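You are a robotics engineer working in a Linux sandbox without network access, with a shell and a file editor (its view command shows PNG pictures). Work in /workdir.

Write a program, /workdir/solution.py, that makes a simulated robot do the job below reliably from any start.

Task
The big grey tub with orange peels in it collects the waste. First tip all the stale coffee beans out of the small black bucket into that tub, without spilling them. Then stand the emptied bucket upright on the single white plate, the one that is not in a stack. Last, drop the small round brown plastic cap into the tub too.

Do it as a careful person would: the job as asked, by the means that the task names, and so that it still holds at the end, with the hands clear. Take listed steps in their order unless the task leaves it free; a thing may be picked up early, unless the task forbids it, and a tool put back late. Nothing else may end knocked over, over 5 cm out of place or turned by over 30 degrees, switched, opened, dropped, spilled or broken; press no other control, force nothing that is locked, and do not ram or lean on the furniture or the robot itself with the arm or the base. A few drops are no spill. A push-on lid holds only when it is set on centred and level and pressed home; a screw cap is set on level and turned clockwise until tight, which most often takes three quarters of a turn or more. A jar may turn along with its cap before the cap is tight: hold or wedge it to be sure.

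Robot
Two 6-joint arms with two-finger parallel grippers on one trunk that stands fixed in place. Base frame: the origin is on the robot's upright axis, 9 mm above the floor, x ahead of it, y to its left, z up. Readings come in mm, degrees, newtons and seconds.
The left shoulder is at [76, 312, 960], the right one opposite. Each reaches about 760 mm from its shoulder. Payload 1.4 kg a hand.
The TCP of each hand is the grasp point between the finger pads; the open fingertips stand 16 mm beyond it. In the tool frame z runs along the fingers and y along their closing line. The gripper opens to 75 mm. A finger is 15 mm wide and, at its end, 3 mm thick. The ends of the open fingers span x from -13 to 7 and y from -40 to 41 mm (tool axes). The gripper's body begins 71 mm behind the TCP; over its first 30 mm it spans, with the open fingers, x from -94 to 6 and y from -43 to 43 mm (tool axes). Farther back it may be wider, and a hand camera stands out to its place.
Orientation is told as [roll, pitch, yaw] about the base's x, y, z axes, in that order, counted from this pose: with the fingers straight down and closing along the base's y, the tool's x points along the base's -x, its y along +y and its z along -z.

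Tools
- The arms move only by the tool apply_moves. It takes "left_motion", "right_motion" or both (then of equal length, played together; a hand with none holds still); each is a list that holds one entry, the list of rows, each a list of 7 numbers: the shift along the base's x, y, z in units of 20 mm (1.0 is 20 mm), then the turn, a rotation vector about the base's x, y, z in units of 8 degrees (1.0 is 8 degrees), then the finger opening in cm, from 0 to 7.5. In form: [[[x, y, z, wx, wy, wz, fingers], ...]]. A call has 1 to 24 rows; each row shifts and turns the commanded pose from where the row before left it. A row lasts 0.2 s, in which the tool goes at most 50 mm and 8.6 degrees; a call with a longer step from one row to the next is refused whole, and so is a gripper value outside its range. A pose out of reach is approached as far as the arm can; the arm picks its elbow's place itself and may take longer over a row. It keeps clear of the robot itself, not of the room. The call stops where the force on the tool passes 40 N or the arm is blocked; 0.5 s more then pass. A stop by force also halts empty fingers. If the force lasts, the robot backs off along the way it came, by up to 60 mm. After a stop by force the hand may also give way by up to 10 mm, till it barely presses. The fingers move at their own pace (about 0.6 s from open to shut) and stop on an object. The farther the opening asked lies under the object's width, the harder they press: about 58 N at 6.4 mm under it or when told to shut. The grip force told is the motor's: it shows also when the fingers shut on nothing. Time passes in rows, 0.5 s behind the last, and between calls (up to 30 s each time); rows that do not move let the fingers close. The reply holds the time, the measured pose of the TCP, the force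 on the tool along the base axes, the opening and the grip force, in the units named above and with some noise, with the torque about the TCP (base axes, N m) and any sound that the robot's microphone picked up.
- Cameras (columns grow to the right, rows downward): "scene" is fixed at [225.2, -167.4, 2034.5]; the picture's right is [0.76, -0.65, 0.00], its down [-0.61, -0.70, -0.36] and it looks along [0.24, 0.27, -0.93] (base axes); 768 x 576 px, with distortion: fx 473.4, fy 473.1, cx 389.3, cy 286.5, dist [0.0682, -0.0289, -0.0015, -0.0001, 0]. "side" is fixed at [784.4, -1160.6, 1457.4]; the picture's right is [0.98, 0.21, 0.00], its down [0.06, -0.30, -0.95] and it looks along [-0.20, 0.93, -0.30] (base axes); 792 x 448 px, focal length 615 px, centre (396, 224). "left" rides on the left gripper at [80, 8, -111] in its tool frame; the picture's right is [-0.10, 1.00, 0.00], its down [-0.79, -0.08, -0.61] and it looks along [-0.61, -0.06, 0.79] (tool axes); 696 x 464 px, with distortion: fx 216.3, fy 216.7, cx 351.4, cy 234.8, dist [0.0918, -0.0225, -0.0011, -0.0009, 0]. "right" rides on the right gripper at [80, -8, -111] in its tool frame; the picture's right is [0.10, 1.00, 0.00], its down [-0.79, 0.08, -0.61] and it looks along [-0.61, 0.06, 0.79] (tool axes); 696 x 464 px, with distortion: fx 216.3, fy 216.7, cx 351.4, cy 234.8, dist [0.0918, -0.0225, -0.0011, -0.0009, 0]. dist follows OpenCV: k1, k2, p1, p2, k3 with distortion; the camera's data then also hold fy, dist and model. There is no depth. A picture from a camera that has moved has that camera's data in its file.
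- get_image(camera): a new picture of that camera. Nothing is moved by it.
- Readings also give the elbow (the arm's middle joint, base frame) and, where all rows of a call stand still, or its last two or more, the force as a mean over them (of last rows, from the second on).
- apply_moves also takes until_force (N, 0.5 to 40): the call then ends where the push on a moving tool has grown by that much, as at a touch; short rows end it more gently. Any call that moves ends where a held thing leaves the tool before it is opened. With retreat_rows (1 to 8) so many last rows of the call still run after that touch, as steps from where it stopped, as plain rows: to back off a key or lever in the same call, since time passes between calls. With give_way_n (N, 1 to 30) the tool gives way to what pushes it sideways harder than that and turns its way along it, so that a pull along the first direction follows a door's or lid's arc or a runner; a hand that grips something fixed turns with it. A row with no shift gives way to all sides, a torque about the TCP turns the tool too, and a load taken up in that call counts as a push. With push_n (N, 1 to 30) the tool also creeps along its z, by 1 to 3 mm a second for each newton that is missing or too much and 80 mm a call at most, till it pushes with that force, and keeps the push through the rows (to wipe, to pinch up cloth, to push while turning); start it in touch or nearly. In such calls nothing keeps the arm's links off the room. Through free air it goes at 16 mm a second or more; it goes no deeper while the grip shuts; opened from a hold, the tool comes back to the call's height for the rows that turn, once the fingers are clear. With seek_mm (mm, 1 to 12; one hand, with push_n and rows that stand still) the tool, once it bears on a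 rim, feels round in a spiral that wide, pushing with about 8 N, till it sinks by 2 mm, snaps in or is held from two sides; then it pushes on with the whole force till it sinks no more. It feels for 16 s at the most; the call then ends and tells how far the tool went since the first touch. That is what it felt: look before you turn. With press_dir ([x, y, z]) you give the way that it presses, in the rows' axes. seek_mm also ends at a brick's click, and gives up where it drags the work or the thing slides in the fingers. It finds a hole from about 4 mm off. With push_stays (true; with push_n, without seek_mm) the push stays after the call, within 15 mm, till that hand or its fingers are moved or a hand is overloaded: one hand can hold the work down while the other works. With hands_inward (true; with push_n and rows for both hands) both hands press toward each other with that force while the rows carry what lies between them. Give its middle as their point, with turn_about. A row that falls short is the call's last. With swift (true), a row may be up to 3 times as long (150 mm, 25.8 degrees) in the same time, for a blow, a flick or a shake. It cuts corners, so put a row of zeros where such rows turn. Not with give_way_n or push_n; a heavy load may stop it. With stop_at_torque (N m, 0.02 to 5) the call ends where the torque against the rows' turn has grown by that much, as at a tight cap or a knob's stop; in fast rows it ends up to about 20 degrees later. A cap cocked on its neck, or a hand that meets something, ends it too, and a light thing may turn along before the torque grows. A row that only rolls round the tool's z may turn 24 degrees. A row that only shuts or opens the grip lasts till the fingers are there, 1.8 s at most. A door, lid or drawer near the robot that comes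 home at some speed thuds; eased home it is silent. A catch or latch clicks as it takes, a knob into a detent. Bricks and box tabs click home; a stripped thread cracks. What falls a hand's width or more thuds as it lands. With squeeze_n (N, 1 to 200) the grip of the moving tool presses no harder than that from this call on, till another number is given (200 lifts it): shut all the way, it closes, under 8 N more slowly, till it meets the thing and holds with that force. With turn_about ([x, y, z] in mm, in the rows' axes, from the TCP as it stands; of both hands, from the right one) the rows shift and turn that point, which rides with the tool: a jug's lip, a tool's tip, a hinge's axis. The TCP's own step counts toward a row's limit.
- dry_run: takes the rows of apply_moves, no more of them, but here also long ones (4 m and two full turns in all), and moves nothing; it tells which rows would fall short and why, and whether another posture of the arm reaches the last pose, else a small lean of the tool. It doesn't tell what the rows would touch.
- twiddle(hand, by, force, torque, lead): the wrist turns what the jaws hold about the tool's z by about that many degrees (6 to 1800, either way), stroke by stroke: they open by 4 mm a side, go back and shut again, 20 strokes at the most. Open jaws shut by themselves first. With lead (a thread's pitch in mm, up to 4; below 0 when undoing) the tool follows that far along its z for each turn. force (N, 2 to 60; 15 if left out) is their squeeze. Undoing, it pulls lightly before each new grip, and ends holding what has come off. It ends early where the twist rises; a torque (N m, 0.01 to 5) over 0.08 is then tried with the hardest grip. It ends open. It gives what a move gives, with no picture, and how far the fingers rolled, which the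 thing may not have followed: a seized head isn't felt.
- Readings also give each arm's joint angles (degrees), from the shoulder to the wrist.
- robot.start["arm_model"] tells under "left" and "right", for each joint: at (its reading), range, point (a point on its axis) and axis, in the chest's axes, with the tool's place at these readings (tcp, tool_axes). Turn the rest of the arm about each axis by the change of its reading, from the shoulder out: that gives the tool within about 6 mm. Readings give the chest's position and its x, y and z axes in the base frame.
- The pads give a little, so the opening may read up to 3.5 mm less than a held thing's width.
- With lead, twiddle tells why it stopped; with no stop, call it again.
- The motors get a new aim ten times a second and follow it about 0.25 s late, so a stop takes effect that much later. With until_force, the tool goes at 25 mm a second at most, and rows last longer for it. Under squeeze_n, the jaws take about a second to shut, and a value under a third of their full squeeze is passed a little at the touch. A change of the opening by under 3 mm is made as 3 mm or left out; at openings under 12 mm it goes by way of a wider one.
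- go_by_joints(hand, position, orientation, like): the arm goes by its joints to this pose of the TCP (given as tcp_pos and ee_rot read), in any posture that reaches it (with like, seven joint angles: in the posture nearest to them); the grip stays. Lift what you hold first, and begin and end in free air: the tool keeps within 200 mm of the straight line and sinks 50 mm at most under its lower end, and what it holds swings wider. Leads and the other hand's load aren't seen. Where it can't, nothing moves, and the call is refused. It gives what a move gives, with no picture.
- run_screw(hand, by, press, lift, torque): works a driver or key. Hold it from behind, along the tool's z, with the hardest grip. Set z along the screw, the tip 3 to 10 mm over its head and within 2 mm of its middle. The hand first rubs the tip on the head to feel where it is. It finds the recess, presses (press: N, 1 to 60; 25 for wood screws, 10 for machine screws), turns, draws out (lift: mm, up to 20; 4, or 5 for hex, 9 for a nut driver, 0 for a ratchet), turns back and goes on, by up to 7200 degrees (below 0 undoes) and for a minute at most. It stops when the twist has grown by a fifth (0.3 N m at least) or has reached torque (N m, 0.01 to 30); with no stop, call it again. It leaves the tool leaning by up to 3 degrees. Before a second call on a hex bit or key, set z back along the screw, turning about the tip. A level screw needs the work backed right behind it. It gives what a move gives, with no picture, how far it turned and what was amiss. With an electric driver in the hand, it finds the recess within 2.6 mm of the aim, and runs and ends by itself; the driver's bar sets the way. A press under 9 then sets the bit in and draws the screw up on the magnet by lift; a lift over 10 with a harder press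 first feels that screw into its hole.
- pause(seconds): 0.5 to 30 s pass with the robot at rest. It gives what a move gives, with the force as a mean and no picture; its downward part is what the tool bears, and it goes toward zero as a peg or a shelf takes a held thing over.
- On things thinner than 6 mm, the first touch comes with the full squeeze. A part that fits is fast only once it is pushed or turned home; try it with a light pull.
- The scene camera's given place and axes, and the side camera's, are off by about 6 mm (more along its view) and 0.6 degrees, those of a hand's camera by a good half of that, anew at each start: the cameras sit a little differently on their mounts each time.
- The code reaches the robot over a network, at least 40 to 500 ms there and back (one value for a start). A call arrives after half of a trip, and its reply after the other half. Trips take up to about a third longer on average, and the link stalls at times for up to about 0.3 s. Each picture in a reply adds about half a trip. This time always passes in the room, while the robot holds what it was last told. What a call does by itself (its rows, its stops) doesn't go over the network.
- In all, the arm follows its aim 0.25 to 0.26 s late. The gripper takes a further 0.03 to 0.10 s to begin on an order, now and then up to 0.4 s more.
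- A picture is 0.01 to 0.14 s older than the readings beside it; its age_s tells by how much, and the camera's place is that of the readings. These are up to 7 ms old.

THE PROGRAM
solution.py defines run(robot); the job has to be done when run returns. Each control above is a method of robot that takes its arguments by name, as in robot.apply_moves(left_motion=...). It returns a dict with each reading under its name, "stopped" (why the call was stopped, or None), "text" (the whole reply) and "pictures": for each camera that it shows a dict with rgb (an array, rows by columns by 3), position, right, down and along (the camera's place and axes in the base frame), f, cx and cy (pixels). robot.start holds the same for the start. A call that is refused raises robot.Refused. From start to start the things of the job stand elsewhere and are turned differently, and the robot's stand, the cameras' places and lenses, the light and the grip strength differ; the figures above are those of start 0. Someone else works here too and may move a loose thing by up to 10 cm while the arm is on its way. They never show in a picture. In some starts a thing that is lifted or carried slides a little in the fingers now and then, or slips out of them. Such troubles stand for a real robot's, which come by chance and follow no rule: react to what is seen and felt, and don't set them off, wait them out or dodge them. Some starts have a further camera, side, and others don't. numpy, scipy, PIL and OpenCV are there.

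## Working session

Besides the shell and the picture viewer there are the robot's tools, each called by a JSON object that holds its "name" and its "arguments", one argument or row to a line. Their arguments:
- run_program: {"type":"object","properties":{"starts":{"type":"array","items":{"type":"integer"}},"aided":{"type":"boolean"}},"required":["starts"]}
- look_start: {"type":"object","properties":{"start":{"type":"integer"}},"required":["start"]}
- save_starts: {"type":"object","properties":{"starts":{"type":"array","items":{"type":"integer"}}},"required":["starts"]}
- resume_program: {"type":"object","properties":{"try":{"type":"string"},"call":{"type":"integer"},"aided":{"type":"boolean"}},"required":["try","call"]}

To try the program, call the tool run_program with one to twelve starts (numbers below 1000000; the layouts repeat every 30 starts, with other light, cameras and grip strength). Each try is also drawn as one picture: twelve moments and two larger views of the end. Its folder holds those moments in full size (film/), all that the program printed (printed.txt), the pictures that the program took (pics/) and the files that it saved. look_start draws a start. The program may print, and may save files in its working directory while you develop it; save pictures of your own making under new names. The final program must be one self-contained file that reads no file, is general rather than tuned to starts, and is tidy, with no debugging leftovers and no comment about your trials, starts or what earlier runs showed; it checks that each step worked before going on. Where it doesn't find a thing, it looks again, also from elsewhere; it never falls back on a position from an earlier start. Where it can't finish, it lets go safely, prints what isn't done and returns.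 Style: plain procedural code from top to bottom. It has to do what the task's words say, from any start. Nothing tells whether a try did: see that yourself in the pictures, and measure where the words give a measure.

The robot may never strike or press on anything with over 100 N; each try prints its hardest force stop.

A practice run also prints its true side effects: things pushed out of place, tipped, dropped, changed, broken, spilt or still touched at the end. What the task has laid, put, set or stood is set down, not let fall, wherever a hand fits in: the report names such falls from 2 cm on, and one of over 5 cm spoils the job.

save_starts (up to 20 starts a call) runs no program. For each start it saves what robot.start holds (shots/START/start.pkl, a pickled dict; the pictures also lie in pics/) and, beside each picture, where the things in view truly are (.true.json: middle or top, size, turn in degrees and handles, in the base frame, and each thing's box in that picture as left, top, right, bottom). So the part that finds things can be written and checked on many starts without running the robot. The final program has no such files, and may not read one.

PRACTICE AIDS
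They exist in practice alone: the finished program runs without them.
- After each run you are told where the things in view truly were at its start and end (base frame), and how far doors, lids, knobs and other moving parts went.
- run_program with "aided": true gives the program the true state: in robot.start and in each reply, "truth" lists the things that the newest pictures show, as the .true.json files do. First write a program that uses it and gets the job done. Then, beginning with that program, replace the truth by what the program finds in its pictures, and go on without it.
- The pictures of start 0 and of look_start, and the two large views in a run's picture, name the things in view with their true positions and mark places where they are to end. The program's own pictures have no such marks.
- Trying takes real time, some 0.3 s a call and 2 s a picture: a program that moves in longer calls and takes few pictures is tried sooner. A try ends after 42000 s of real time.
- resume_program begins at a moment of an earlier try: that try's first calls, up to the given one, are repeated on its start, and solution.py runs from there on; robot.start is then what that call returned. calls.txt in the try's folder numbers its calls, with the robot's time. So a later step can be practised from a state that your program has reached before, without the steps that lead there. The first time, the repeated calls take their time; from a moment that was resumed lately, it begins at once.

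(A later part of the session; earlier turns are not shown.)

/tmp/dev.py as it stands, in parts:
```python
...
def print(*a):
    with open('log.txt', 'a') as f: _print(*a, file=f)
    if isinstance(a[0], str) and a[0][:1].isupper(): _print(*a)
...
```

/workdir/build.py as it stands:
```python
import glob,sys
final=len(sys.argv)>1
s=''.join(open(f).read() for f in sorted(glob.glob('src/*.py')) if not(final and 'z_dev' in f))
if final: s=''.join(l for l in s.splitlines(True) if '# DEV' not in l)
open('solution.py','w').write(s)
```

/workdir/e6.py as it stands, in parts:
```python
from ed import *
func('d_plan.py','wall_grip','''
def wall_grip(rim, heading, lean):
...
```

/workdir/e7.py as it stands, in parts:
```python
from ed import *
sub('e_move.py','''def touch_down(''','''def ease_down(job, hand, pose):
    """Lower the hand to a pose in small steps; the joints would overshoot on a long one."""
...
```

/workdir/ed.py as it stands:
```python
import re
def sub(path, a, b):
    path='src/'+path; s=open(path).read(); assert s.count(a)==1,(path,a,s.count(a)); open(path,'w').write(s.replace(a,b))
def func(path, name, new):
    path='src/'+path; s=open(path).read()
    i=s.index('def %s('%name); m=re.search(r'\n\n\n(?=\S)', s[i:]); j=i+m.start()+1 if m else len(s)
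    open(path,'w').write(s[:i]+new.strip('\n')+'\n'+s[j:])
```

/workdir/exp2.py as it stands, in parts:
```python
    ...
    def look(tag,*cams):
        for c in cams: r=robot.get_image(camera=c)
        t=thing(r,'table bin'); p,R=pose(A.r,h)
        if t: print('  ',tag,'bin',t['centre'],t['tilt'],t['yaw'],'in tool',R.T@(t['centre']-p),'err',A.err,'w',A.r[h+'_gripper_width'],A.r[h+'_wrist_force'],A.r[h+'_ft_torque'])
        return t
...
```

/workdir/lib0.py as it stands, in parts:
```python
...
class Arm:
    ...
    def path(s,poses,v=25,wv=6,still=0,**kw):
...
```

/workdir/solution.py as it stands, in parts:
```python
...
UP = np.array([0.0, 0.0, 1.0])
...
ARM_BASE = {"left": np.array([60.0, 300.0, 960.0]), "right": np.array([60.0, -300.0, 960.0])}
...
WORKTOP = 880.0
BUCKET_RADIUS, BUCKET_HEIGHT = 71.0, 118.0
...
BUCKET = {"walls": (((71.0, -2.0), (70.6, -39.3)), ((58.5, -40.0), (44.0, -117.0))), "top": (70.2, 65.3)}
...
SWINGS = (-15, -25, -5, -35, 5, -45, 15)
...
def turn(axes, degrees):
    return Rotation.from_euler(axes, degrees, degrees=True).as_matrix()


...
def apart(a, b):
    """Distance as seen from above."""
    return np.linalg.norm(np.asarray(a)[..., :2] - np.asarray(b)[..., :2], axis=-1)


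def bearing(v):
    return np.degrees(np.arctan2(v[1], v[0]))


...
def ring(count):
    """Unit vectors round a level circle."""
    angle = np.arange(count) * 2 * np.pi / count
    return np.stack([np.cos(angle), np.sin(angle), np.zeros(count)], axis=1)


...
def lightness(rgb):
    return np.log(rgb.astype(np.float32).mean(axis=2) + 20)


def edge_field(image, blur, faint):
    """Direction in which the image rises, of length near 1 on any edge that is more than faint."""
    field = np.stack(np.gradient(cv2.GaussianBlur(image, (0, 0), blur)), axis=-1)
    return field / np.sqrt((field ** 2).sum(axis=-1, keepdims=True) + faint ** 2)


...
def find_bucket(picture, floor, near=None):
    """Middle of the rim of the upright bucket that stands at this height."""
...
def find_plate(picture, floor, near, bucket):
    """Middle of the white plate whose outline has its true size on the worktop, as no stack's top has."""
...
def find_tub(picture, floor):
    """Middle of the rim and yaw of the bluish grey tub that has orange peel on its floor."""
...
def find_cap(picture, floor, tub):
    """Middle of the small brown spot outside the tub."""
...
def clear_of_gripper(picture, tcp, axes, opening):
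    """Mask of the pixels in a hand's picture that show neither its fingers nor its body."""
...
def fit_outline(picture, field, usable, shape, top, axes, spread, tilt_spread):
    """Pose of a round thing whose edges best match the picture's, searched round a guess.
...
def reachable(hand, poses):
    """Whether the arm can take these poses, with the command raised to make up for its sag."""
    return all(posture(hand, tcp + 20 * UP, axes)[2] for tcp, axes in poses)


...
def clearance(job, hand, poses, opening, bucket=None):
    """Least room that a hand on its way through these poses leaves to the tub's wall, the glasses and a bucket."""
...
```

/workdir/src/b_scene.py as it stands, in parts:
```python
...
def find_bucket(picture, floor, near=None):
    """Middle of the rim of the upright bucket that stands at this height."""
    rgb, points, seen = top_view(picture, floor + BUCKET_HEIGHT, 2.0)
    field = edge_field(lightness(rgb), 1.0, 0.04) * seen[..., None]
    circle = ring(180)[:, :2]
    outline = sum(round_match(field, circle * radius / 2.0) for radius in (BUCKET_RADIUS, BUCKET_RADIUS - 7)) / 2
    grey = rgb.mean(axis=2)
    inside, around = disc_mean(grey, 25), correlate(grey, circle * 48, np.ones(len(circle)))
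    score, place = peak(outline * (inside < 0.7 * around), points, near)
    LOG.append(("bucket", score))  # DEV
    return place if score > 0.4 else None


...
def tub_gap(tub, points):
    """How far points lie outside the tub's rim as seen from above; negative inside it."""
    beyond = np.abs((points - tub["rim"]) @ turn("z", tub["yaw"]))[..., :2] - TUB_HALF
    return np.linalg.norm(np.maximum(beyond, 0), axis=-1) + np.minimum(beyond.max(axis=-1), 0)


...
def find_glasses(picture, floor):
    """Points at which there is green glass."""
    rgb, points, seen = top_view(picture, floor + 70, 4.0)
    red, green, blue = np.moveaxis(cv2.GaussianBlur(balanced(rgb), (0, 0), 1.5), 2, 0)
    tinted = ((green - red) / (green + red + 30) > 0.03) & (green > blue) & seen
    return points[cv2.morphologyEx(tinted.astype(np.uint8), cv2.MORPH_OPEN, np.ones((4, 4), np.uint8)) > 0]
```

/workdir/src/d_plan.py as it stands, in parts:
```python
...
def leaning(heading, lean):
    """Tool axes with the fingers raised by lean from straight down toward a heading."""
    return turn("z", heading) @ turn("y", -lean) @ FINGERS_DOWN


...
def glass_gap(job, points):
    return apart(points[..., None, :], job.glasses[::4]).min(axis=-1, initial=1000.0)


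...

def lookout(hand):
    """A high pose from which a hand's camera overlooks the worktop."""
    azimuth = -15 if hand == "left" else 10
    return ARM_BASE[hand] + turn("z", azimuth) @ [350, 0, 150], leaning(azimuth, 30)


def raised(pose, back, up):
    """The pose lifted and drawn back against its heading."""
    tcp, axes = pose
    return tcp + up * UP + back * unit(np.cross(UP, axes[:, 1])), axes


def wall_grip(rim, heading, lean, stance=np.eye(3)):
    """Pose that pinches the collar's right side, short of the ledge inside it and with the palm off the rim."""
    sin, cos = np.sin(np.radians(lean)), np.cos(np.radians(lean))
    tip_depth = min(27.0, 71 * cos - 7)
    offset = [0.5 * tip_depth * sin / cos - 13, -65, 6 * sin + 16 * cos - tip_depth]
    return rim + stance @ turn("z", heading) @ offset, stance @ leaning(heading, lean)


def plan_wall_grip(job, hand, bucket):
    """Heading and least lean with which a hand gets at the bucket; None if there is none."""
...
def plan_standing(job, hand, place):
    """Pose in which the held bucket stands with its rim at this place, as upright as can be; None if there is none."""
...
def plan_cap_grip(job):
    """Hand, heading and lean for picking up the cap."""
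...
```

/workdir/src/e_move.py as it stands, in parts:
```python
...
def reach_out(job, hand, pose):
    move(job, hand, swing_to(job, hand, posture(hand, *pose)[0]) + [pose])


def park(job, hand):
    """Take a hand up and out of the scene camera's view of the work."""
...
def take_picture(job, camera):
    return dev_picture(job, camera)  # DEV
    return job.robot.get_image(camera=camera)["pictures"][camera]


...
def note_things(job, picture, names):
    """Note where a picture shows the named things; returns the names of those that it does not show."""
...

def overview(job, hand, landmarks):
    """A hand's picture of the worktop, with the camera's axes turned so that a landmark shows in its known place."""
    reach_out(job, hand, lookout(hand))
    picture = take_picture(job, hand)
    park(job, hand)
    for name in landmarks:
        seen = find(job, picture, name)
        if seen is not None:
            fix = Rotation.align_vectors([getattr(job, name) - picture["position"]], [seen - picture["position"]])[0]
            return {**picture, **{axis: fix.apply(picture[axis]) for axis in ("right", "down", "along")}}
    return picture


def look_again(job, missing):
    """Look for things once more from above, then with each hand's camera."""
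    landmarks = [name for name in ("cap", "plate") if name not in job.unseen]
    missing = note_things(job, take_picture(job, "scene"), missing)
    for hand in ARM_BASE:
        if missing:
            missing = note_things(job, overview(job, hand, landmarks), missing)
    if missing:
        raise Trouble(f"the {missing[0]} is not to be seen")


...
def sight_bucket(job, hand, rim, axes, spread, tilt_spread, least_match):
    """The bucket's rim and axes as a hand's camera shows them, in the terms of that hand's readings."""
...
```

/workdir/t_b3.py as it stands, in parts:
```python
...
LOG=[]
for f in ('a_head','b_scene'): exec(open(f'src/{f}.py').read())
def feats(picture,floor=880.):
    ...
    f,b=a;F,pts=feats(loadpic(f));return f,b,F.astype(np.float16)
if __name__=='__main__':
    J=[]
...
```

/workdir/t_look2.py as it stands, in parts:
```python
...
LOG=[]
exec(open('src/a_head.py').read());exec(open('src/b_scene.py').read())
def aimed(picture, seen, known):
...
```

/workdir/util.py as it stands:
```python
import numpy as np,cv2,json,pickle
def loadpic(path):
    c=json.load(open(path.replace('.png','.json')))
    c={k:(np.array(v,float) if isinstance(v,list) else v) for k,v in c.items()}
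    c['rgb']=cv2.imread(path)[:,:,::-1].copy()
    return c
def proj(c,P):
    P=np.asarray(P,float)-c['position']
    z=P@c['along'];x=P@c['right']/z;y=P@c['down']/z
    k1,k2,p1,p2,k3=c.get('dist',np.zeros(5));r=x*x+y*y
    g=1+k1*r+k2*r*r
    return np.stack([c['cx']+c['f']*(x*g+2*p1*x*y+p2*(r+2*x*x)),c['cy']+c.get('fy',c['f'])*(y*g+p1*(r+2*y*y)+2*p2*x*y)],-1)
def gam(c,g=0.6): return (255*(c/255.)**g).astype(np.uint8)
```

{"name": "run_program", "arguments": {
  "starts": [431,209,223,238,302,308,319,305],
  "aided": true
}}

```text
start 431: the program ran to its end; ended at 30 s after 10 calls; force stops 0; side effects: none; picture: runs/027_start431/film.png
truly, at the start (base frame, mm): table bin middle [570.0, -25.0, 940.0], turned -96.0 degrees; bussing tub middle [611.0, 300.0, 961.0], turned 14.0 degrees; breakfast plate middle [491.0, -308.0, 893.0], turned -15.0 degrees; lid middle [414.0, -43.0, 890.0], turned 89.0 degrees; clean bench fourth drawer middle [516.0, -548.0, 748.0], slid to 0.0 (shut 0.0, open 350.0); squeezed orange peel middle [521.0, 267.0, 900.0], turned 14.0 degrees; water-spotted glass middle [672.0, -265.0, 925.0], turned 89.0 degrees; juice glass middle [674.0, -175.0, 925.0], turned 89.0 degrees; clean bench third drawer middle [528.0, 2.0, 748.0], slid to 0.0 (shut 0.0, open 350.0); glass polisher switch middle [642.0, -511.0, 940.0], turned to -11.0 degrees (shut -11.0, open 11.0); squeezed orange peel middle [606.0, 320.0, 900.0], turned 54.0 degrees; clean bench second drawer middle [539.0, 552.0, 748.0], slid to 0.0 (shut 0.0, open 350.0)
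truly, at the end (base frame, mm): table bin middle [570.0, -25.0, 940.0], turned -96.0 degrees; bussing tub middle [611.0, 300.0, 961.0], turned 14.0 degrees; breakfast plate middle [491.0, -308.0, 893.0], turned -15.0 degrees; lid middle [414.0, -43.0, 890.0], turned 89.0 degrees
truly, parts that move: clean bench fourth drawer slides from 0 (shut) to 350 (open) mm: 0 at the start, 0 to 0 on the way, 0 at the end; clean bench third drawer slides from 0 (shut) to 350 (open) mm: 0 at the start, 0 to 0 on the way, 0 at the end; glass polisher switch turns from -11 (shut) to 11 (open) degrees: -11 at the start, -11 to -11 on the way, -11 at the end; clean bench second drawer slides from 0 (shut) to 350 (open) mm: 0 at the start, 0 to 0 on the way, 0 at the end

start 209: the program ran to its end; ended at 30 s after 11 calls; force stops 0; side effects: none; picture: runs/027_start209/film.png
truly, at the start (base frame, mm): table bin middle [694.0, 87.0, 948.0], turned 86.0 degrees; bussing tub middle [752.0, 393.0, 969.0], turned 177.0 degrees; breakfast plate middle [599.0, -235.0, 901.0], turned 42.0 degrees; lid middle [506.0, 96.0, 898.0], turned 83.0 degrees; clean bench fourth drawer middle [608.0, -464.0, 757.0], slid to 0.0 (shut 0.0, open 350.0); squeezed orange peel middle [657.0, 408.0, 908.0], turned -103.0 degrees; glass polisher switch middle [737.0, -439.0, 949.0], turned to -11.0 degrees (shut -11.0, open 11.0); water-spotted glass middle [790.0, -198.0, 934.0], turned 83.0 degrees; clean bench third drawer middle [672.0, 82.0, 757.0], slid to 0.0 (shut 0.0, open 350.0); juice glass middle [801.0, -108.0, 934.0], turned 83.0 degrees; squeezed orange peel middle [750.0, 373.0, 908.0], turned -143.0 degrees
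truly, at the end (base frame, mm): table bin middle [694.0, 87.0, 948.0], turned 86.0 degrees; bussing tub middle [752.0, 393.0, 969.0], turned 177.0 degrees; breakfast plate middle [599.0, -235.0, 901.0], turned 42.0 degrees; lid middle [506.0, 96.0, 898.0], turned 83.0 degrees; dishwasher switch middle [359.0, -873.0, 1214.0], turned to -11.0 degrees (shut -11.0, open 11.0)
truly, parts that move: clean bench fourth drawer slides from 0 (shut) to 350 (open) mm: 0 at the start, 0 to 0 on the way, 0 at the end; glass polisher switch turns from -11 (shut) to 11 (open) degrees: -11 at the start, -11 to -11 on the way, -11 at the end; clean bench third drawer slides from 0 (shut) to 350 (open) mm: 0 at the start, 0 to 0 on the way, 0 at the end; dishwasher switch turns from -11 (shut) to 11 (open) degrees: -11 at the start, -11 to -11 on the way, -11 at the end

start 223: the program ran to its end; ended at 29 s after 10 calls; force stops 0; side effects: none; picture: runs/027_start223/film.png
truly, at the start (base frame, mm): table bin middle [586.0, 31.0, 947.0], turned 98.0 degrees; bussing tub middle [644.0, 324.0, 968.0], turned -178.0 degrees; breakfast plate middle [551.0, -226.0, 900.0], turned -16.0 degrees; lid middle [473.0, 28.0, 897.0], turned 92.0 degrees; squeezed orange peel middle [549.0, 331.0, 907.0], turned -98.0 degrees; clean bench third drawer middle [588.0, -25.0, 756.0], slid to 0.0 (shut 0.0, open 350.0); clean bench fourth drawer middle [605.0, -575.0, 756.0], slid to 0.0 (shut 0.0, open 350.0); clean bench second drawer middle [571.0, 525.0, 756.0], slid to 0.0 (shut 0.0, open 350.0); water-spotted glass middle [746.0, -284.0, 933.0], turned 92.0 degrees; squeezed orange peel middle [645.0, 304.0, 907.0], turned -138.0 degrees; juice glass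 middle [743.0, -194.0, 933.0], turned 92.0 degrees
truly, at the end (base frame, mm): table bin middle [586.0, 31.0, 947.0], turned 98.0 degrees; bussing tub middle [644.0, 324.0, 968.0], turned -178.0 degrees; breakfast plate middle [551.0, -226.0, 900.0], turned -16.0 degrees; lid middle [473.0, 28.0, 897.0], turned 92.0 degrees; squeezed orange peel middle [549.0, 331.0, 907.0], turned -98.0 degrees
truly, parts that move: clean bench third drawer slides from 0 (shut) to 350 (open) mm: 0 at the start, 0 to 0 on the way, 0 at the end; clean bench fourth drawer slides from 0 (shut) to 350 (open) mm: 0 at the start, 0 to 0 on the way, 0 at the end; clean bench second drawer slides from 0 (shut) to 350 (open) mm: 0 at the start, 0 to 0 on the way, 0 at the end

start 238: the program ran to its end; ended at 29 s after 11 calls; force stops 0; side effects: none; picture: runs/027_start238/film.png
truly, at the start (base frame, mm): table bin middle [684.0, -48.0, 948.0], turned -77.0 degrees; bussing tub middle [726.0, 333.0, 969.0], turned -10.0 degrees; breakfast plate middle [536.0, -315.0, 900.0], turned 77.0 degrees; lid middle [527.0, 25.0, 898.0], turned 83.0 degrees; squeezed orange peel middle [630.0, 339.0, 907.0], turned -10.0 degrees; clean bench fourth drawer middle [570.0, -575.0, 756.0], slid to 0.0 (shut 0.0, open 350.0); squeezed orange peel middle [729.0, 352.0, 907.0], turned 30.0 degrees; clean bench third drawer middle [634.0, -29.0, 756.0], slid to 0.0 (shut 0.0, open 350.0); water-spotted glass middle [752.0, -309.0, 933.0], turned 83.0 degrees
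truly, at the end (base frame, mm): table bin middle [684.0, -48.0, 948.0], turned -77.0 degrees; bussing tub middle [726.0, 333.0, 969.0], turned -10.0 degrees; breakfast plate middle [536.0, -315.0, 900.0], turned 77.0 degrees; lid middle [527.0, 25.0, 898.0], turned 83.0 degrees
truly, parts that move: clean bench fourth drawer slides from 0 (shut) to 350 (open) mm: 0 at the start, 0 to 0 on the way, 0 at the end; clean bench third drawer slides from 0 (shut) to 350 (open) mm: 0 at the start, 0 to 0 on the way, 0 at the end

start 302: the program ran to its end; ended at 33 s after 11 calls; force stops 0; side effects: none; picture: runs/027_start302/film.png
truly, at the start (base frame, mm): table bin middle [620.0, -84.0, 931.0], turned -86.0 degrees; bussing tub middle [692.0, 204.0, 952.0], turned 176.0 degrees; breakfast plate middle [474.0, -354.0, 884.0], turned 172.0 degrees; lid middle [490.0, -71.0, 881.0], turned 86.0 degrees; squeezed orange peel middle [598.0, 221.0, 891.0], turned -104.0 degrees; clean bench third drawer middle [551.0, -71.0, 740.0], slid to 0.0 (shut 0.0, open 350.0); clean bench second drawer middle [593.0, 477.0, 740.0], slid to 0.0 (shut 0.0, open 350.0); water-spotted glass middle [680.0, -346.0, 917.0], turned 86.0 degrees; juice glass middle [687.0, -256.0, 917.0], turned 86.0 degrees; clean bench fourth drawer middle [509.0, -619.0, 740.0], slid to 0.0 (shut 0.0, open 350.0); squeezed orange peel middle [690.0, 184.0, 891.0], turned -144.0 degrees; glass polisher switch middle [636.0, -589.0, 931.0], turned to -11.0 degrees (shut -11.0, open 11.0)
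truly, at the end (base frame, mm): table bin middle [620.0, -84.0, 931.0], turned -86.0 degrees; bussing tub middle [692.0, 204.0, 952.0], turned 176.0 degrees; breakfast plate middle [474.0, -354.0, 884.0], turned 172.0 degrees; lid middle [490.0, -71.0, 881.0], turned 86.0 degrees
truly, parts that move: clean bench third drawer slides from 0 (shut) to 350 (open) mm: 0 at the start, 0 to 0 on the way, 0 at the end; clean bench second drawer slides from 0 (shut) to 350 (open) mm: 0 at the start, 0 to 0 on the way, 0 at the end; clean bench fourth drawer slides from 0 (shut) to 350 (open) mm: 0 at the start, 0 to 0 on the way, 0 at the end; glass polisher switch turns from -11 (shut) to 11 (open) degrees: -11 at the start, -11 to -11 on the way, -11 at the end

start 308: the program ran to its end; ended at 30 s after 11 calls; force stops 0; side effects: none; picture: runs/027_start308/film.png
truly, at the start (base frame, mm): table bin middle [616.0, -82.0, 945.0], turned 100.0 degrees; bussing tub middle [679.0, 252.0, 966.0], turned 177.0 degrees; breakfast plate middle [576.0, -358.0, 898.0], turned 81.0 degrees; lid middle [490.0, -103.0, 895.0], turned 89.0 degrees; squeezed orange peel middle [585.0, 268.0, 905.0], turned -103.0 degrees; squeezed orange peel middle [678.0, 232.0, 905.0], turned -143.0 degrees; clean bench third drawer middle [603.0, -69.0, 754.0], slid to 0.0 (shut 0.0, open 350.0); clean bench second drawer middle [613.0, 480.0, 754.0], slid to 0.0 (shut 0.0, open 350.0); water-spotted glass middle [749.0, -336.0, 931.0], turned 89.0 degrees; juice glass middle [750.0, -246.0, 931.0], turned 89.0 degrees
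truly, at the end (base frame, mm): table bin middle [616.0, -82.0, 945.0], turned 100.0 degrees; bussing tub middle [679.0, 252.0, 966.0], turned 177.0 degrees; breakfast plate middle [576.0, -358.0, 898.0], turned 81.0 degrees; lid middle [490.0, -103.0, 895.0], turned 89.0 degrees
truly, parts that move: clean bench third drawer slides from 0 (shut) to 350 (open) mm: 0 at the start, 0 to 0 on the way, 0 at the end; clean bench second drawer slides from 0 (shut) to 350 (open) mm: 0 at the start, 0 to 0 on the way, 0 at the end

start 319: the program ran to its end; ended at 26 s after 10 calls; force stops 0; side effects: none; picture: runs/027_start319/film.png
truly, at the start (base frame, mm): table bin middle [659.0, -71.0, 948.0], turned 86.0 degrees; bussing tub middle [638.0, 248.0, 969.0], turned 169.0 degrees; breakfast plate middle [517.0, -298.0, 901.0], turned -108.0 degrees; lid middle [509.0, -60.0, 898.0], turned 86.0 degrees; squeezed orange peel middle [547.0, 276.0, 907.0], turned -111.0 degrees; clean bench third drawer middle [584.0, -60.0, 756.0], slid to 0.0 (shut 0.0, open 350.0); water-spotted glass middle [714.0, -334.0, 933.0], turned 86.0 degrees; clean bench fourth drawer middle [544.0, -609.0, 756.0], slid to 0.0 (shut 0.0, open 350.0); juice glass middle [721.0, -245.0, 933.0], turned 86.0 degrees
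truly, at the end (base frame, mm): table bin middle [659.0, -71.0, 948.0], turned 86.0 degrees; bussing tub middle [638.0, 248.0, 969.0], turned 169.0 degrees; breakfast plate middle [517.0, -298.0, 901.0], turned -108.0 degrees; lid middle [509.0, -60.0, 898.0], turned 86.0 degrees
truly, parts that move: clean bench third drawer slides from 0 (shut) to 350 (open) mm: 0 at the start, 0 to 0 on the way, 0 at the end; clean bench fourth drawer slides from 0 (shut) to 350 (open) mm: 0 at the start, 0 to 0 on the way, 0 at the end

start 305: the program ran to its end; ended at 29 s after 11 calls; force stops 0; side effects: none; picture: runs/027_start305/film.png
truly, at the start (base frame, mm): table bin middle [590.0, -9.0, 942.0], turned -89.0 degrees; bussing tub middle [594.0, 390.0, 963.0], turned -71.0 degrees; breakfast plate middle [506.0, -291.0, 895.0], turned 36.0 degrees; lid middle [457.0, 32.0, 892.0], turned 94.0 degrees; squeezed orange peel middle [615.0, 297.0, 902.0], turned 9.0 degrees; clean bench third drawer middle [566.0, 92.0, 751.0], slid to 0.0 (shut 0.0, open 350.0); squeezed orange peel middle [553.0, 476.0, 902.0], turned -71.0 degrees; squeezed orange peel middle [613.0, 396.0, 902.0], turned -31.0 degrees; clean bench fourth drawer middle [604.0, -457.0, 751.0], slid to 0.0 (shut 0.0, open 350.0); glass polisher switch middle [726.0, -408.0, 943.0], turned to -11.0 degrees (shut -11.0, open 11.0)
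truly, at the end (base frame, mm): table bin middle [590.0, -9.0, 942.0], turned -89.0 degrees; bussing tub middle [594.0, 390.0, 963.0], turned -71.0 degrees; breakfast plate middle [506.0, -291.0, 895.0], turned 36.0 degrees; lid middle [457.0, 32.0, 892.0], turned 94.0 degrees; squeezed orange peel middle [553.0, 476.0, 902.0], turned -71.0 degrees; dishwasher switch middle [434.0, -904.0, 1208.0], turned to -11.0 degrees (shut -11.0, open 11.0)
truly, parts that move: clean bench third drawer slides from 0 (shut) to 350 (open) mm: 0 at the start, 0 to 0 on the way, 0 at the end; clean bench fourth drawer slides from 0 (shut) to 350 (open) mm: 0 at the start, 0 to 0 on the way, 0 at the end; glass polisher switch turns from -11 (shut) to 11 (open) degrees: -11 at the start, -11 to -11 on the way, -11 at the end; dishwasher switch turns from -11 (shut) to 11 (open) degrees: -11 at the start, -11 to -11 on the way, -11 at the end
```

```bash
cd /workdir && cp solution_v26.py solution.py && cat > t_ov.py <<'E'
from util import *
import glob,time
from multiprocessing import Pool
LOG=[]
for f in ('a_head','b_scene','c_hand','d_plan'): exec(open(f'src/{f}.py').read())
def one(d):
    out,truth,scene=pickle.load(open(d+'/look.pkl','rb'));T={t['name']:np.array(t['centre']) for t in truth};R=[];ims=[]
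    tub=find_tub(scene,880.)
    for hand,p,(tcp,tool),w in out:
        e=lambda x,n:None if x is None else (x-T[n])[:2].round().astype(int).tolist()
        s=f'{d[-3:]} {hand[0]} ring {e(find_bucket(p,880.),"table bin")} {LOG[-1][1]:.2f} plate {e(find_plate(p,880.,None,None),"breakfast plate")} {LOG[-1][1]:.2f} cap {e(find_cap(p,880.,tub),"lid")} {LOG[-1][1]:.2f} fit'
        us=clear_of_gripper(p,tcp,tool,w);field=edge_field(lightness(p['rgb']),1.2,.02)
        for sp in (40,64):
            f,a,m=fit_outline(p,field,us,BUCKET,np.array([*T['table bin'][:2],998])+[-80,-60,0],np.eye(3),sp,3)
            s+=f' {e(f,"table bin")} {f[2]-998:.0f} {m:.2f}'
        R.append(s);ims.append(cv2.resize(p['rgb'][::-1,::-1,::-1][130:],None,fx=.55,fy=.55,interpolation=cv2.INTER_AREA))
    return R,np.hstack(ims)
if __name__=='__main__':
    X=Pool(4).map(one,sorted(glob.glob('runs/027_*')))
    for R,_ in X: print(*R,sep='\n')
    cv2.imwrite('v/a.jpg',np.vstack([np.hstack([X[i][1],X[i+1][1]]) for i in range(0,8,2)]))
E
python3 t_ov.py
```

```text
209 l ring [80, -7] 0.54 plate [43, -11] 0.49 cap [24, 0] 0.26 fit [9, 18] 22 0.75 [10, 19] 21 0.75
209 r ring None 0.35 plate [277, 495] 0.44 cap [36, 36] 0.17 fit [4, 11] 32 0.61 [11, 17] 28 0.61
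223 l ring [150, -149] 0.48 plate [37, -102] 0.44 cap [59, -68] 0.17 fit [9, -23] 49 0.62 [10, -27] 48 0.60
223 r ring None 0.32 plate [63, 16] 0.43 cap [57, 58] 0.17 fit [16, 0] 38 0.69 [16, 0] 39 0.69
238 l ring [96, -108] 0.55 plate [46, -99] 0.44 cap [31, -53] 0.16 fit [2, -15] 33 0.78 [2, -15] 33 0.78
238 r ring [0, 18] 0.73 plate [16, 7] 0.52 cap [-15, 1] 0.19 fit [-2, 16] -1 0.74 [-2, 16] -1 0.74
302 l ring None 0.39 plate [-16, 56] 0.48 cap [-28, 37] 0.26 fit [4, 7] -38 0.62 [5, 6] -39 0.62
302 r ring [-10, -20] 0.40 plate [170, 126] 0.36 cap [-10, -7] 0.31 fit [4, -6] -14 0.69 [4, -6] -14 0.69
305 l ring [76, -83] 0.48 plate [24, -71] 0.45 cap [23, -40] 0.20 fit [4, -15] 27 0.73 [4, -15] 27 0.73
305 r ring [6, 3] 0.79 plate [6, 1] 0.45 cap [-1, 2] 0.20 fit [2, 0] 1 0.73 [3, 1] 0 0.73
308 l ring [4, -4] 0.75 plate [-6, 0] 0.90 cap [-8, -1] 0.19 fit [-2, 3] 0 0.69 [-2, 3] 0 0.69
308 r ring [6, -2] 0.81 plate [-4, 0] 0.48 cap [-2, -1] 0.26 fit [3, -3] 1 0.71 [2, -3] 1 0.71
319 l ring [31, -3] 0.84 plate [37, -10] 0.59 cap [37, 320] 0.17 fit [15, 11] 7 0.64 [20, 6] 4 0.64
319 r ring None 0.35 plate [17, 10] 0.51 cap [25, 22] 0.15 fit [9, 3] 15 0.67 [9, 3] 15 0.67
431 l ring [30, -29] 0.70 plate [31, -40] 0.47 cap [10, -27] 0.21 fit [6, 0] 13 0.67 [5, 0] 13 0.67
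431 r ring [-8, -15] 0.49 plate [23, -6] 0.39 cap [-2, -17] 0.32 fit [3, 2] -9 0.71 [2, 2] -8 0.70
```

View /workdir/v/a.jpg

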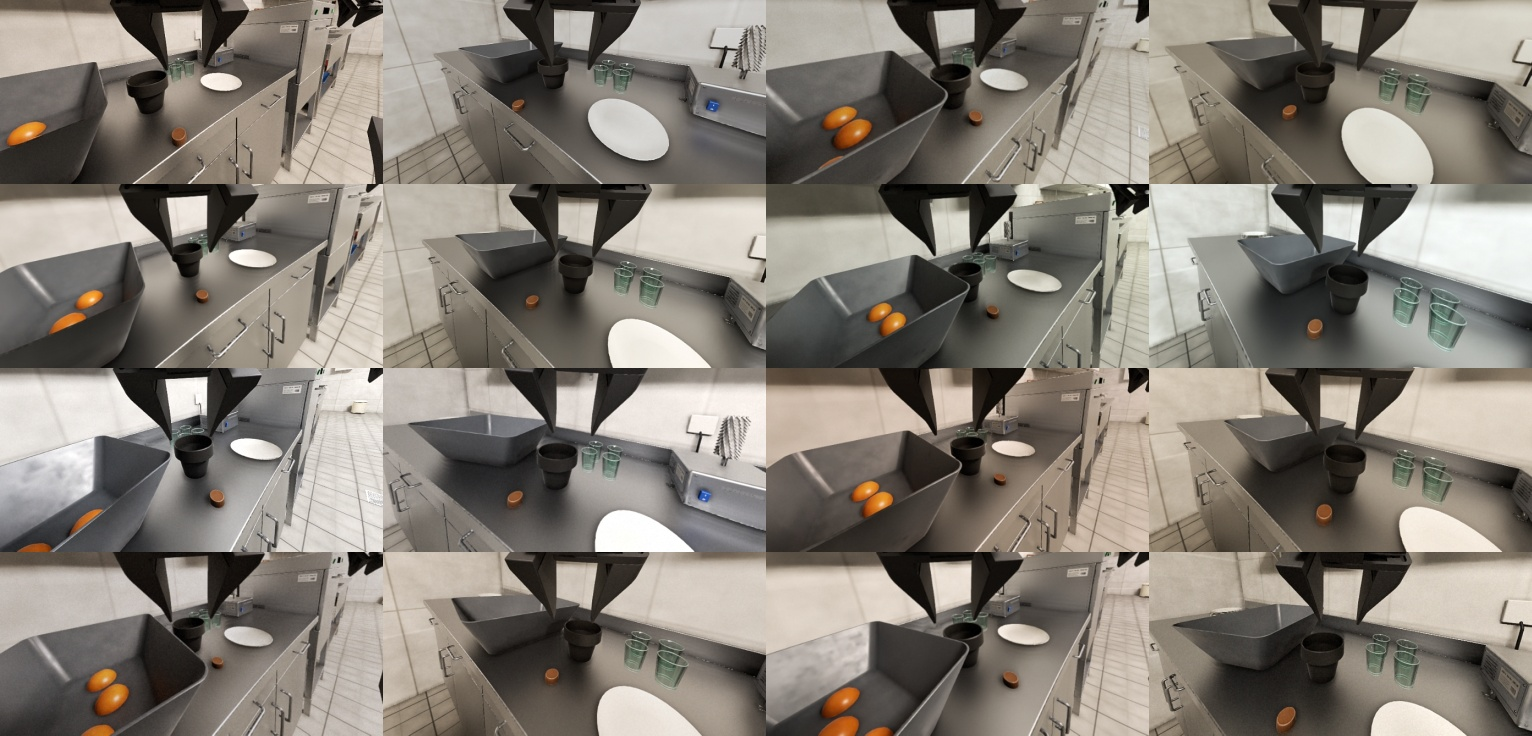

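```bash
cd /workdir && python3 - <<'E'
from ed import *
sub('b_scene.py','    return place if score > 0.4 else None\n','    return place if score > (0.58 if near is None else 0.4) else None\n')
func('d_plan.py','lookout','''def lookout(hand):
    """A high pose from which a hand's camera overlooks the worktop below the fingers."""
    azimuth, heading = (-25, -35) if hand == "left" else (20, 28)
    return ARM_BASE[hand] + turn("z", azimuth) @ [350, 0, 200], leaning(heading, 42)
''')
func('e_move.py','overview','''def look_from(job, hand, names):
    """Note where a hand's camera shows the named things; returns the names of those that it does not show."""
    tcp, axes = lookout(hand)
    reach_out(job, hand, (tcp, axes))
    picture = take_picture(job, hand)
    ahead = raised((tcp, axes), -300, WORKTOP + BUCKET_HEIGHT - tcp[2])[0]
    with suppress(Trouble):
        rim, _ = sight_bucket(job, hand, ahead if job.bucket is None else job.bucket, np.eye(3), 45, 2, 0.52)
        if "bucket" in names:
            job.bucket = np.append(rim[:2], WORKTOP + BUCKET_HEIGHT)
            names = [name for name in names if name != "bucket"]
        # The bucket serves as a landmark that sets the camera's axes right.
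        fix = Rotation.align_vectors([job.bucket - picture["position"]], [rim - picture["position"]])[0]
        picture = {**picture, **{axis: fix.apply(picture[axis]) for axis in ("right", "down", "along")}}
    park(job, hand)
    return note_things(job, picture, names)
''')
sub('e_move.py','''    landmarks = [name for name in ("cap", "plate") if name not in job.unseen]
''','')
sub('e_move.py','note_things(job, overview(job, hand, landmarks), missing)','look_from(job, hand, missing)')
E
python3 build.py final; cat > t_moved.py <<'E'
import json,glob,pickle,sys
from solution import *
from multiprocessing import Pool
def one(s):
    T={t['name']:t for f in glob.glob(f'shots/{s}/pics/*.true.json') for t in json.load(open(f))['things']}
    d=pickle.load(open(f'shots/{s}/start.pkl','rb'));sh=np.array([4,0,6.])
    P=lambda n,h:np.array([*T[n]['centre'][:2],880.+h])
    job=SimpleNamespace(shift={h:sh for h in ARM_BASE},plumb=dict.fromkeys(ARM_BASE,UP),tub=dict(rim=P('bussing tub',160),yaw=T['bussing tub']['yaw']),bucket=P('table bin',118),plate=P('breakfast plate',22),cap=P('lid',13),glasses=find_glasses(d['pictures']['scene'],880.))
    out=[];b0,p0,c0=job.bucket,job.plate,job.cap
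    def grip(h,pl):
        rim=job.bucket+job.shift[h];g=wall_grip(rim,*pl);job.hold=((rim-g[0])@g[1],g[1].T)
    for v in ring(8)*100:
        b=b0+v
        if tub_gap(job.tub,b)>55 and glass_gap(job,b)>60 and apart(b,p0)>145 and apart(b,c0)>66:
            pl,pr=(plan_wall_grip(job,h,b) for h in ARM_BASE)
            out.append(('bucket',s,b[:2].round().tolist(),bool(pl or pr)))
        p=p0+v
        if glass_gap(job,p)>98 and apart(p,b0)>145 and apart(p,c0)>120 and p[0]>c0[0]-20:
            job.bucket=b0;grip('right',(10,45));out.append(('plate',s,p[:2].round().tolist(),plan_standing(job,'right',p+[0,0,104]) is not None))
        c=c0+v
        if tub_gap(job.tub,c)>0 and apart(c,p0)>120:
            job.bucket=p0+[0,0,104];job.cap=c
            try: plan_cap_grip(job);ok=True
            except Trouble: ok=False
            out.append(('cap',s,c[:2].round().tolist()+[int(tub_gap(job.tub,c)),int(apart(c,p0))],ok));job.cap=c0
    return out
if __name__=='__main__':
    R=sum(Pool(6).map(one,list(range(0,30))+list(range(200,240))),[])
    for k in ('bucket','plate','cap'):
        r=[x for x in R if x[0]==k];print(k,len(r),'fail',sum(not x[3] for x in r),[x[1:3] for x in r if not x[3]][:14])
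E
time python3 t_moved.py; cp solution_v26.py solution.py
```

```text
bucket 348 fail 23 [(3, [760.0, 77.0]), (3, [731.0, 6.0]), (6, [726.0, 18.0]), (19, [759.0, -71.0]), (20, [734.0, -47.0]), (22, [765.0, -13.0]), (25, [763.0, 12.0]), (29, [794.0, 87.0]), (29, [765.0, 16.0]), (200, [734.0, -47.0]), (205, [763.0, 12.0]), (209, [794.0, 87.0]), (209, [765.0, 16.0]), (213, [760.0, 77.0])]
plate 350 fail 0 []
cap 550 fail 54 [(0, [507.0, 124.0, 39, 360]), (0, [436.0, 153.0, 11, 397]), (1, [562.0, 142.0, 34, 275]), (1, [420.0, 142.0, 19, 305]), (3, [471.0, 159.0, 9, 358]), (5, [528.0, 103.0, 20, 394]), (6, [535.0, 98.0, 41, 331]), (6, [464.0, 127.0, 10, 363]), (7, [421.0, 61.0, 0, 354]), (8, [590.0, -103.0, 179, 255]), (8, [561.0, -174.0, 251, 184]), (13, [544.0, 99.0, 41, 324]), (13, [473.0, 128.0, 9, 362]), (15, [540.0, 93.0, 37, 392])]
real	9m6.676s
user	15m26.530s
sys	0m0.903s
```

```bash
cd /workdir && python3 build.py final && cp solution.py /tmp/solnew.py && cp solution_v26.py solution.py && cat > t_far.py <<'E'
import json,glob,pickle,sys
sys.path.insert(0,'/tmp')
from solnew import *
for s,b in [(3, [760.0, 77.0]), (3, [731.0, 6.0]), (6, [726.0, 18.0]), (19, [759.0, -71.0]), (20, [734.0, -47.0]), (22, [765.0, -13.0]), (25, [763.0, 12.0]), (29, [794.0, 87.0]), (29, [765.0, 16.0])]:
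    T={t['name']:t for f in glob.glob(f'shots/{s}/pics/*.true.json') for t in json.load(open(f))['things']}
    d=pickle.load(open(f'shots/{s}/start.pkl','rb'));sh=np.array([4,0,6.])
    P=lambda n,h:np.array([*T[n]['centre'][:2],880.+h])
    job=SimpleNamespace(shift={h:sh for h in ARM_BASE},tub=dict(rim=P('bussing tub',160),yaw=T['bussing tub']['yaw']),glasses=find_glasses(d['pictures']['scene'],880.))
    rim=np.array([*b,998.])+sh;o=[]
    for hand in ARM_BASE:
        best=[]
        for lean,swing in product(range(45,76,3),SWINGS):
            g=wall_grip(rim,bearing(rim-ARM_BASE[hand])+swing,lean);way=[raised(g,80,125),raised(g,25,50),raised(g,0,15),g]
            if reachable(hand,way): best.append((int(clearance(job,hand,way,44.)),lean,swing))
        o.append((int(apart(rim,ARM_BASE[hand])),max(best,default=None)))
    print(s,b,o)
E
OMP_NUM_THREADS=1 python3 t_far.py
```

```text
3 [760.0, 77.0] [(738, None), (798, None)]
3 [731.0, 6.0] [(736, None), (741, None)]
6 [726.0, 18.0] [(726, None), (741, None)]
19 [759.0, -71.0] [(794, None), (739, None)]
20 [734.0, -47.0] [(761, None), (723, None)]
22 [765.0, -13.0] [(775, None), (764, None)]
25 [763.0, 12.0] [(763, None), (772, None)]
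29 [794.0, 87.0] [(768, None), (833, None)]
29 [765.0, 16.0] [(763, None), (776, None)]
```

```bash
cd /workdir && python3 build.py final && cp solution.py solution_v28.py && awk 'length>120' solution.py; sed -n '/^def look_from/,/^def sight_bucket/p' solution.py
```

```text
def look_from(job, hand, names):
    """Note where a hand's camera shows the named things; returns the names of those that it does not show."""
    tcp, axes = lookout(hand)
    reach_out(job, hand, (tcp, axes))
    picture = take_picture(job, hand)
    ahead = raised((tcp, axes), -300, WORKTOP + BUCKET_HEIGHT - tcp[2])[0]
    with suppress(Trouble):
        rim, _ = sight_bucket(job, hand, ahead if job.bucket is None else job.bucket, np.eye(3), 45, 2, 0.52)
        if "bucket" in names:
            job.bucket = np.append(rim[:2], WORKTOP + BUCKET_HEIGHT)
            names = [name for name in names if name != "bucket"]
        # The bucket serves as a landmark that sets the camera's axes right.
        fix = Rotation.align_vectors([job.bucket - picture["position"]], [rim - picture["position"]])[0]
        picture = {**picture, **{axis: fix.apply(picture[axis]) for axis in ("right", "down", "along")}}
    park(job, hand)
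    return note_things(job, picture, names)


def look_again(job, missing):
    """Look for things once more from above, then with each hand's camera."""
    missing = note_things(job, take_picture(job, "scene"), missing)
    for hand in ARM_BASE:
        if missing:
            missing = look_from(job, hand, missing)
    if missing:
        raise Trouble(f"the {missing[0]} is not to be seen")


def survey(job):
    """Find all things afresh and note which are hidden from above; returns the picture from there."""
    picture = take_picture(job, "scene")
    job.glasses = find_glasses(picture, WORKTOP)
    job.unseen = note_things(job, picture, ["tub", "bucket", "plate", "cap"])
    needed = [name for name in job.unseen if name in ("tub", "bucket") or getattr(job, name) is None]
    if needed:
        look_again(job, needed)
    return picture


def sight_bucket(job, hand, rim, axes, spread, tilt_spread, least_match):
```

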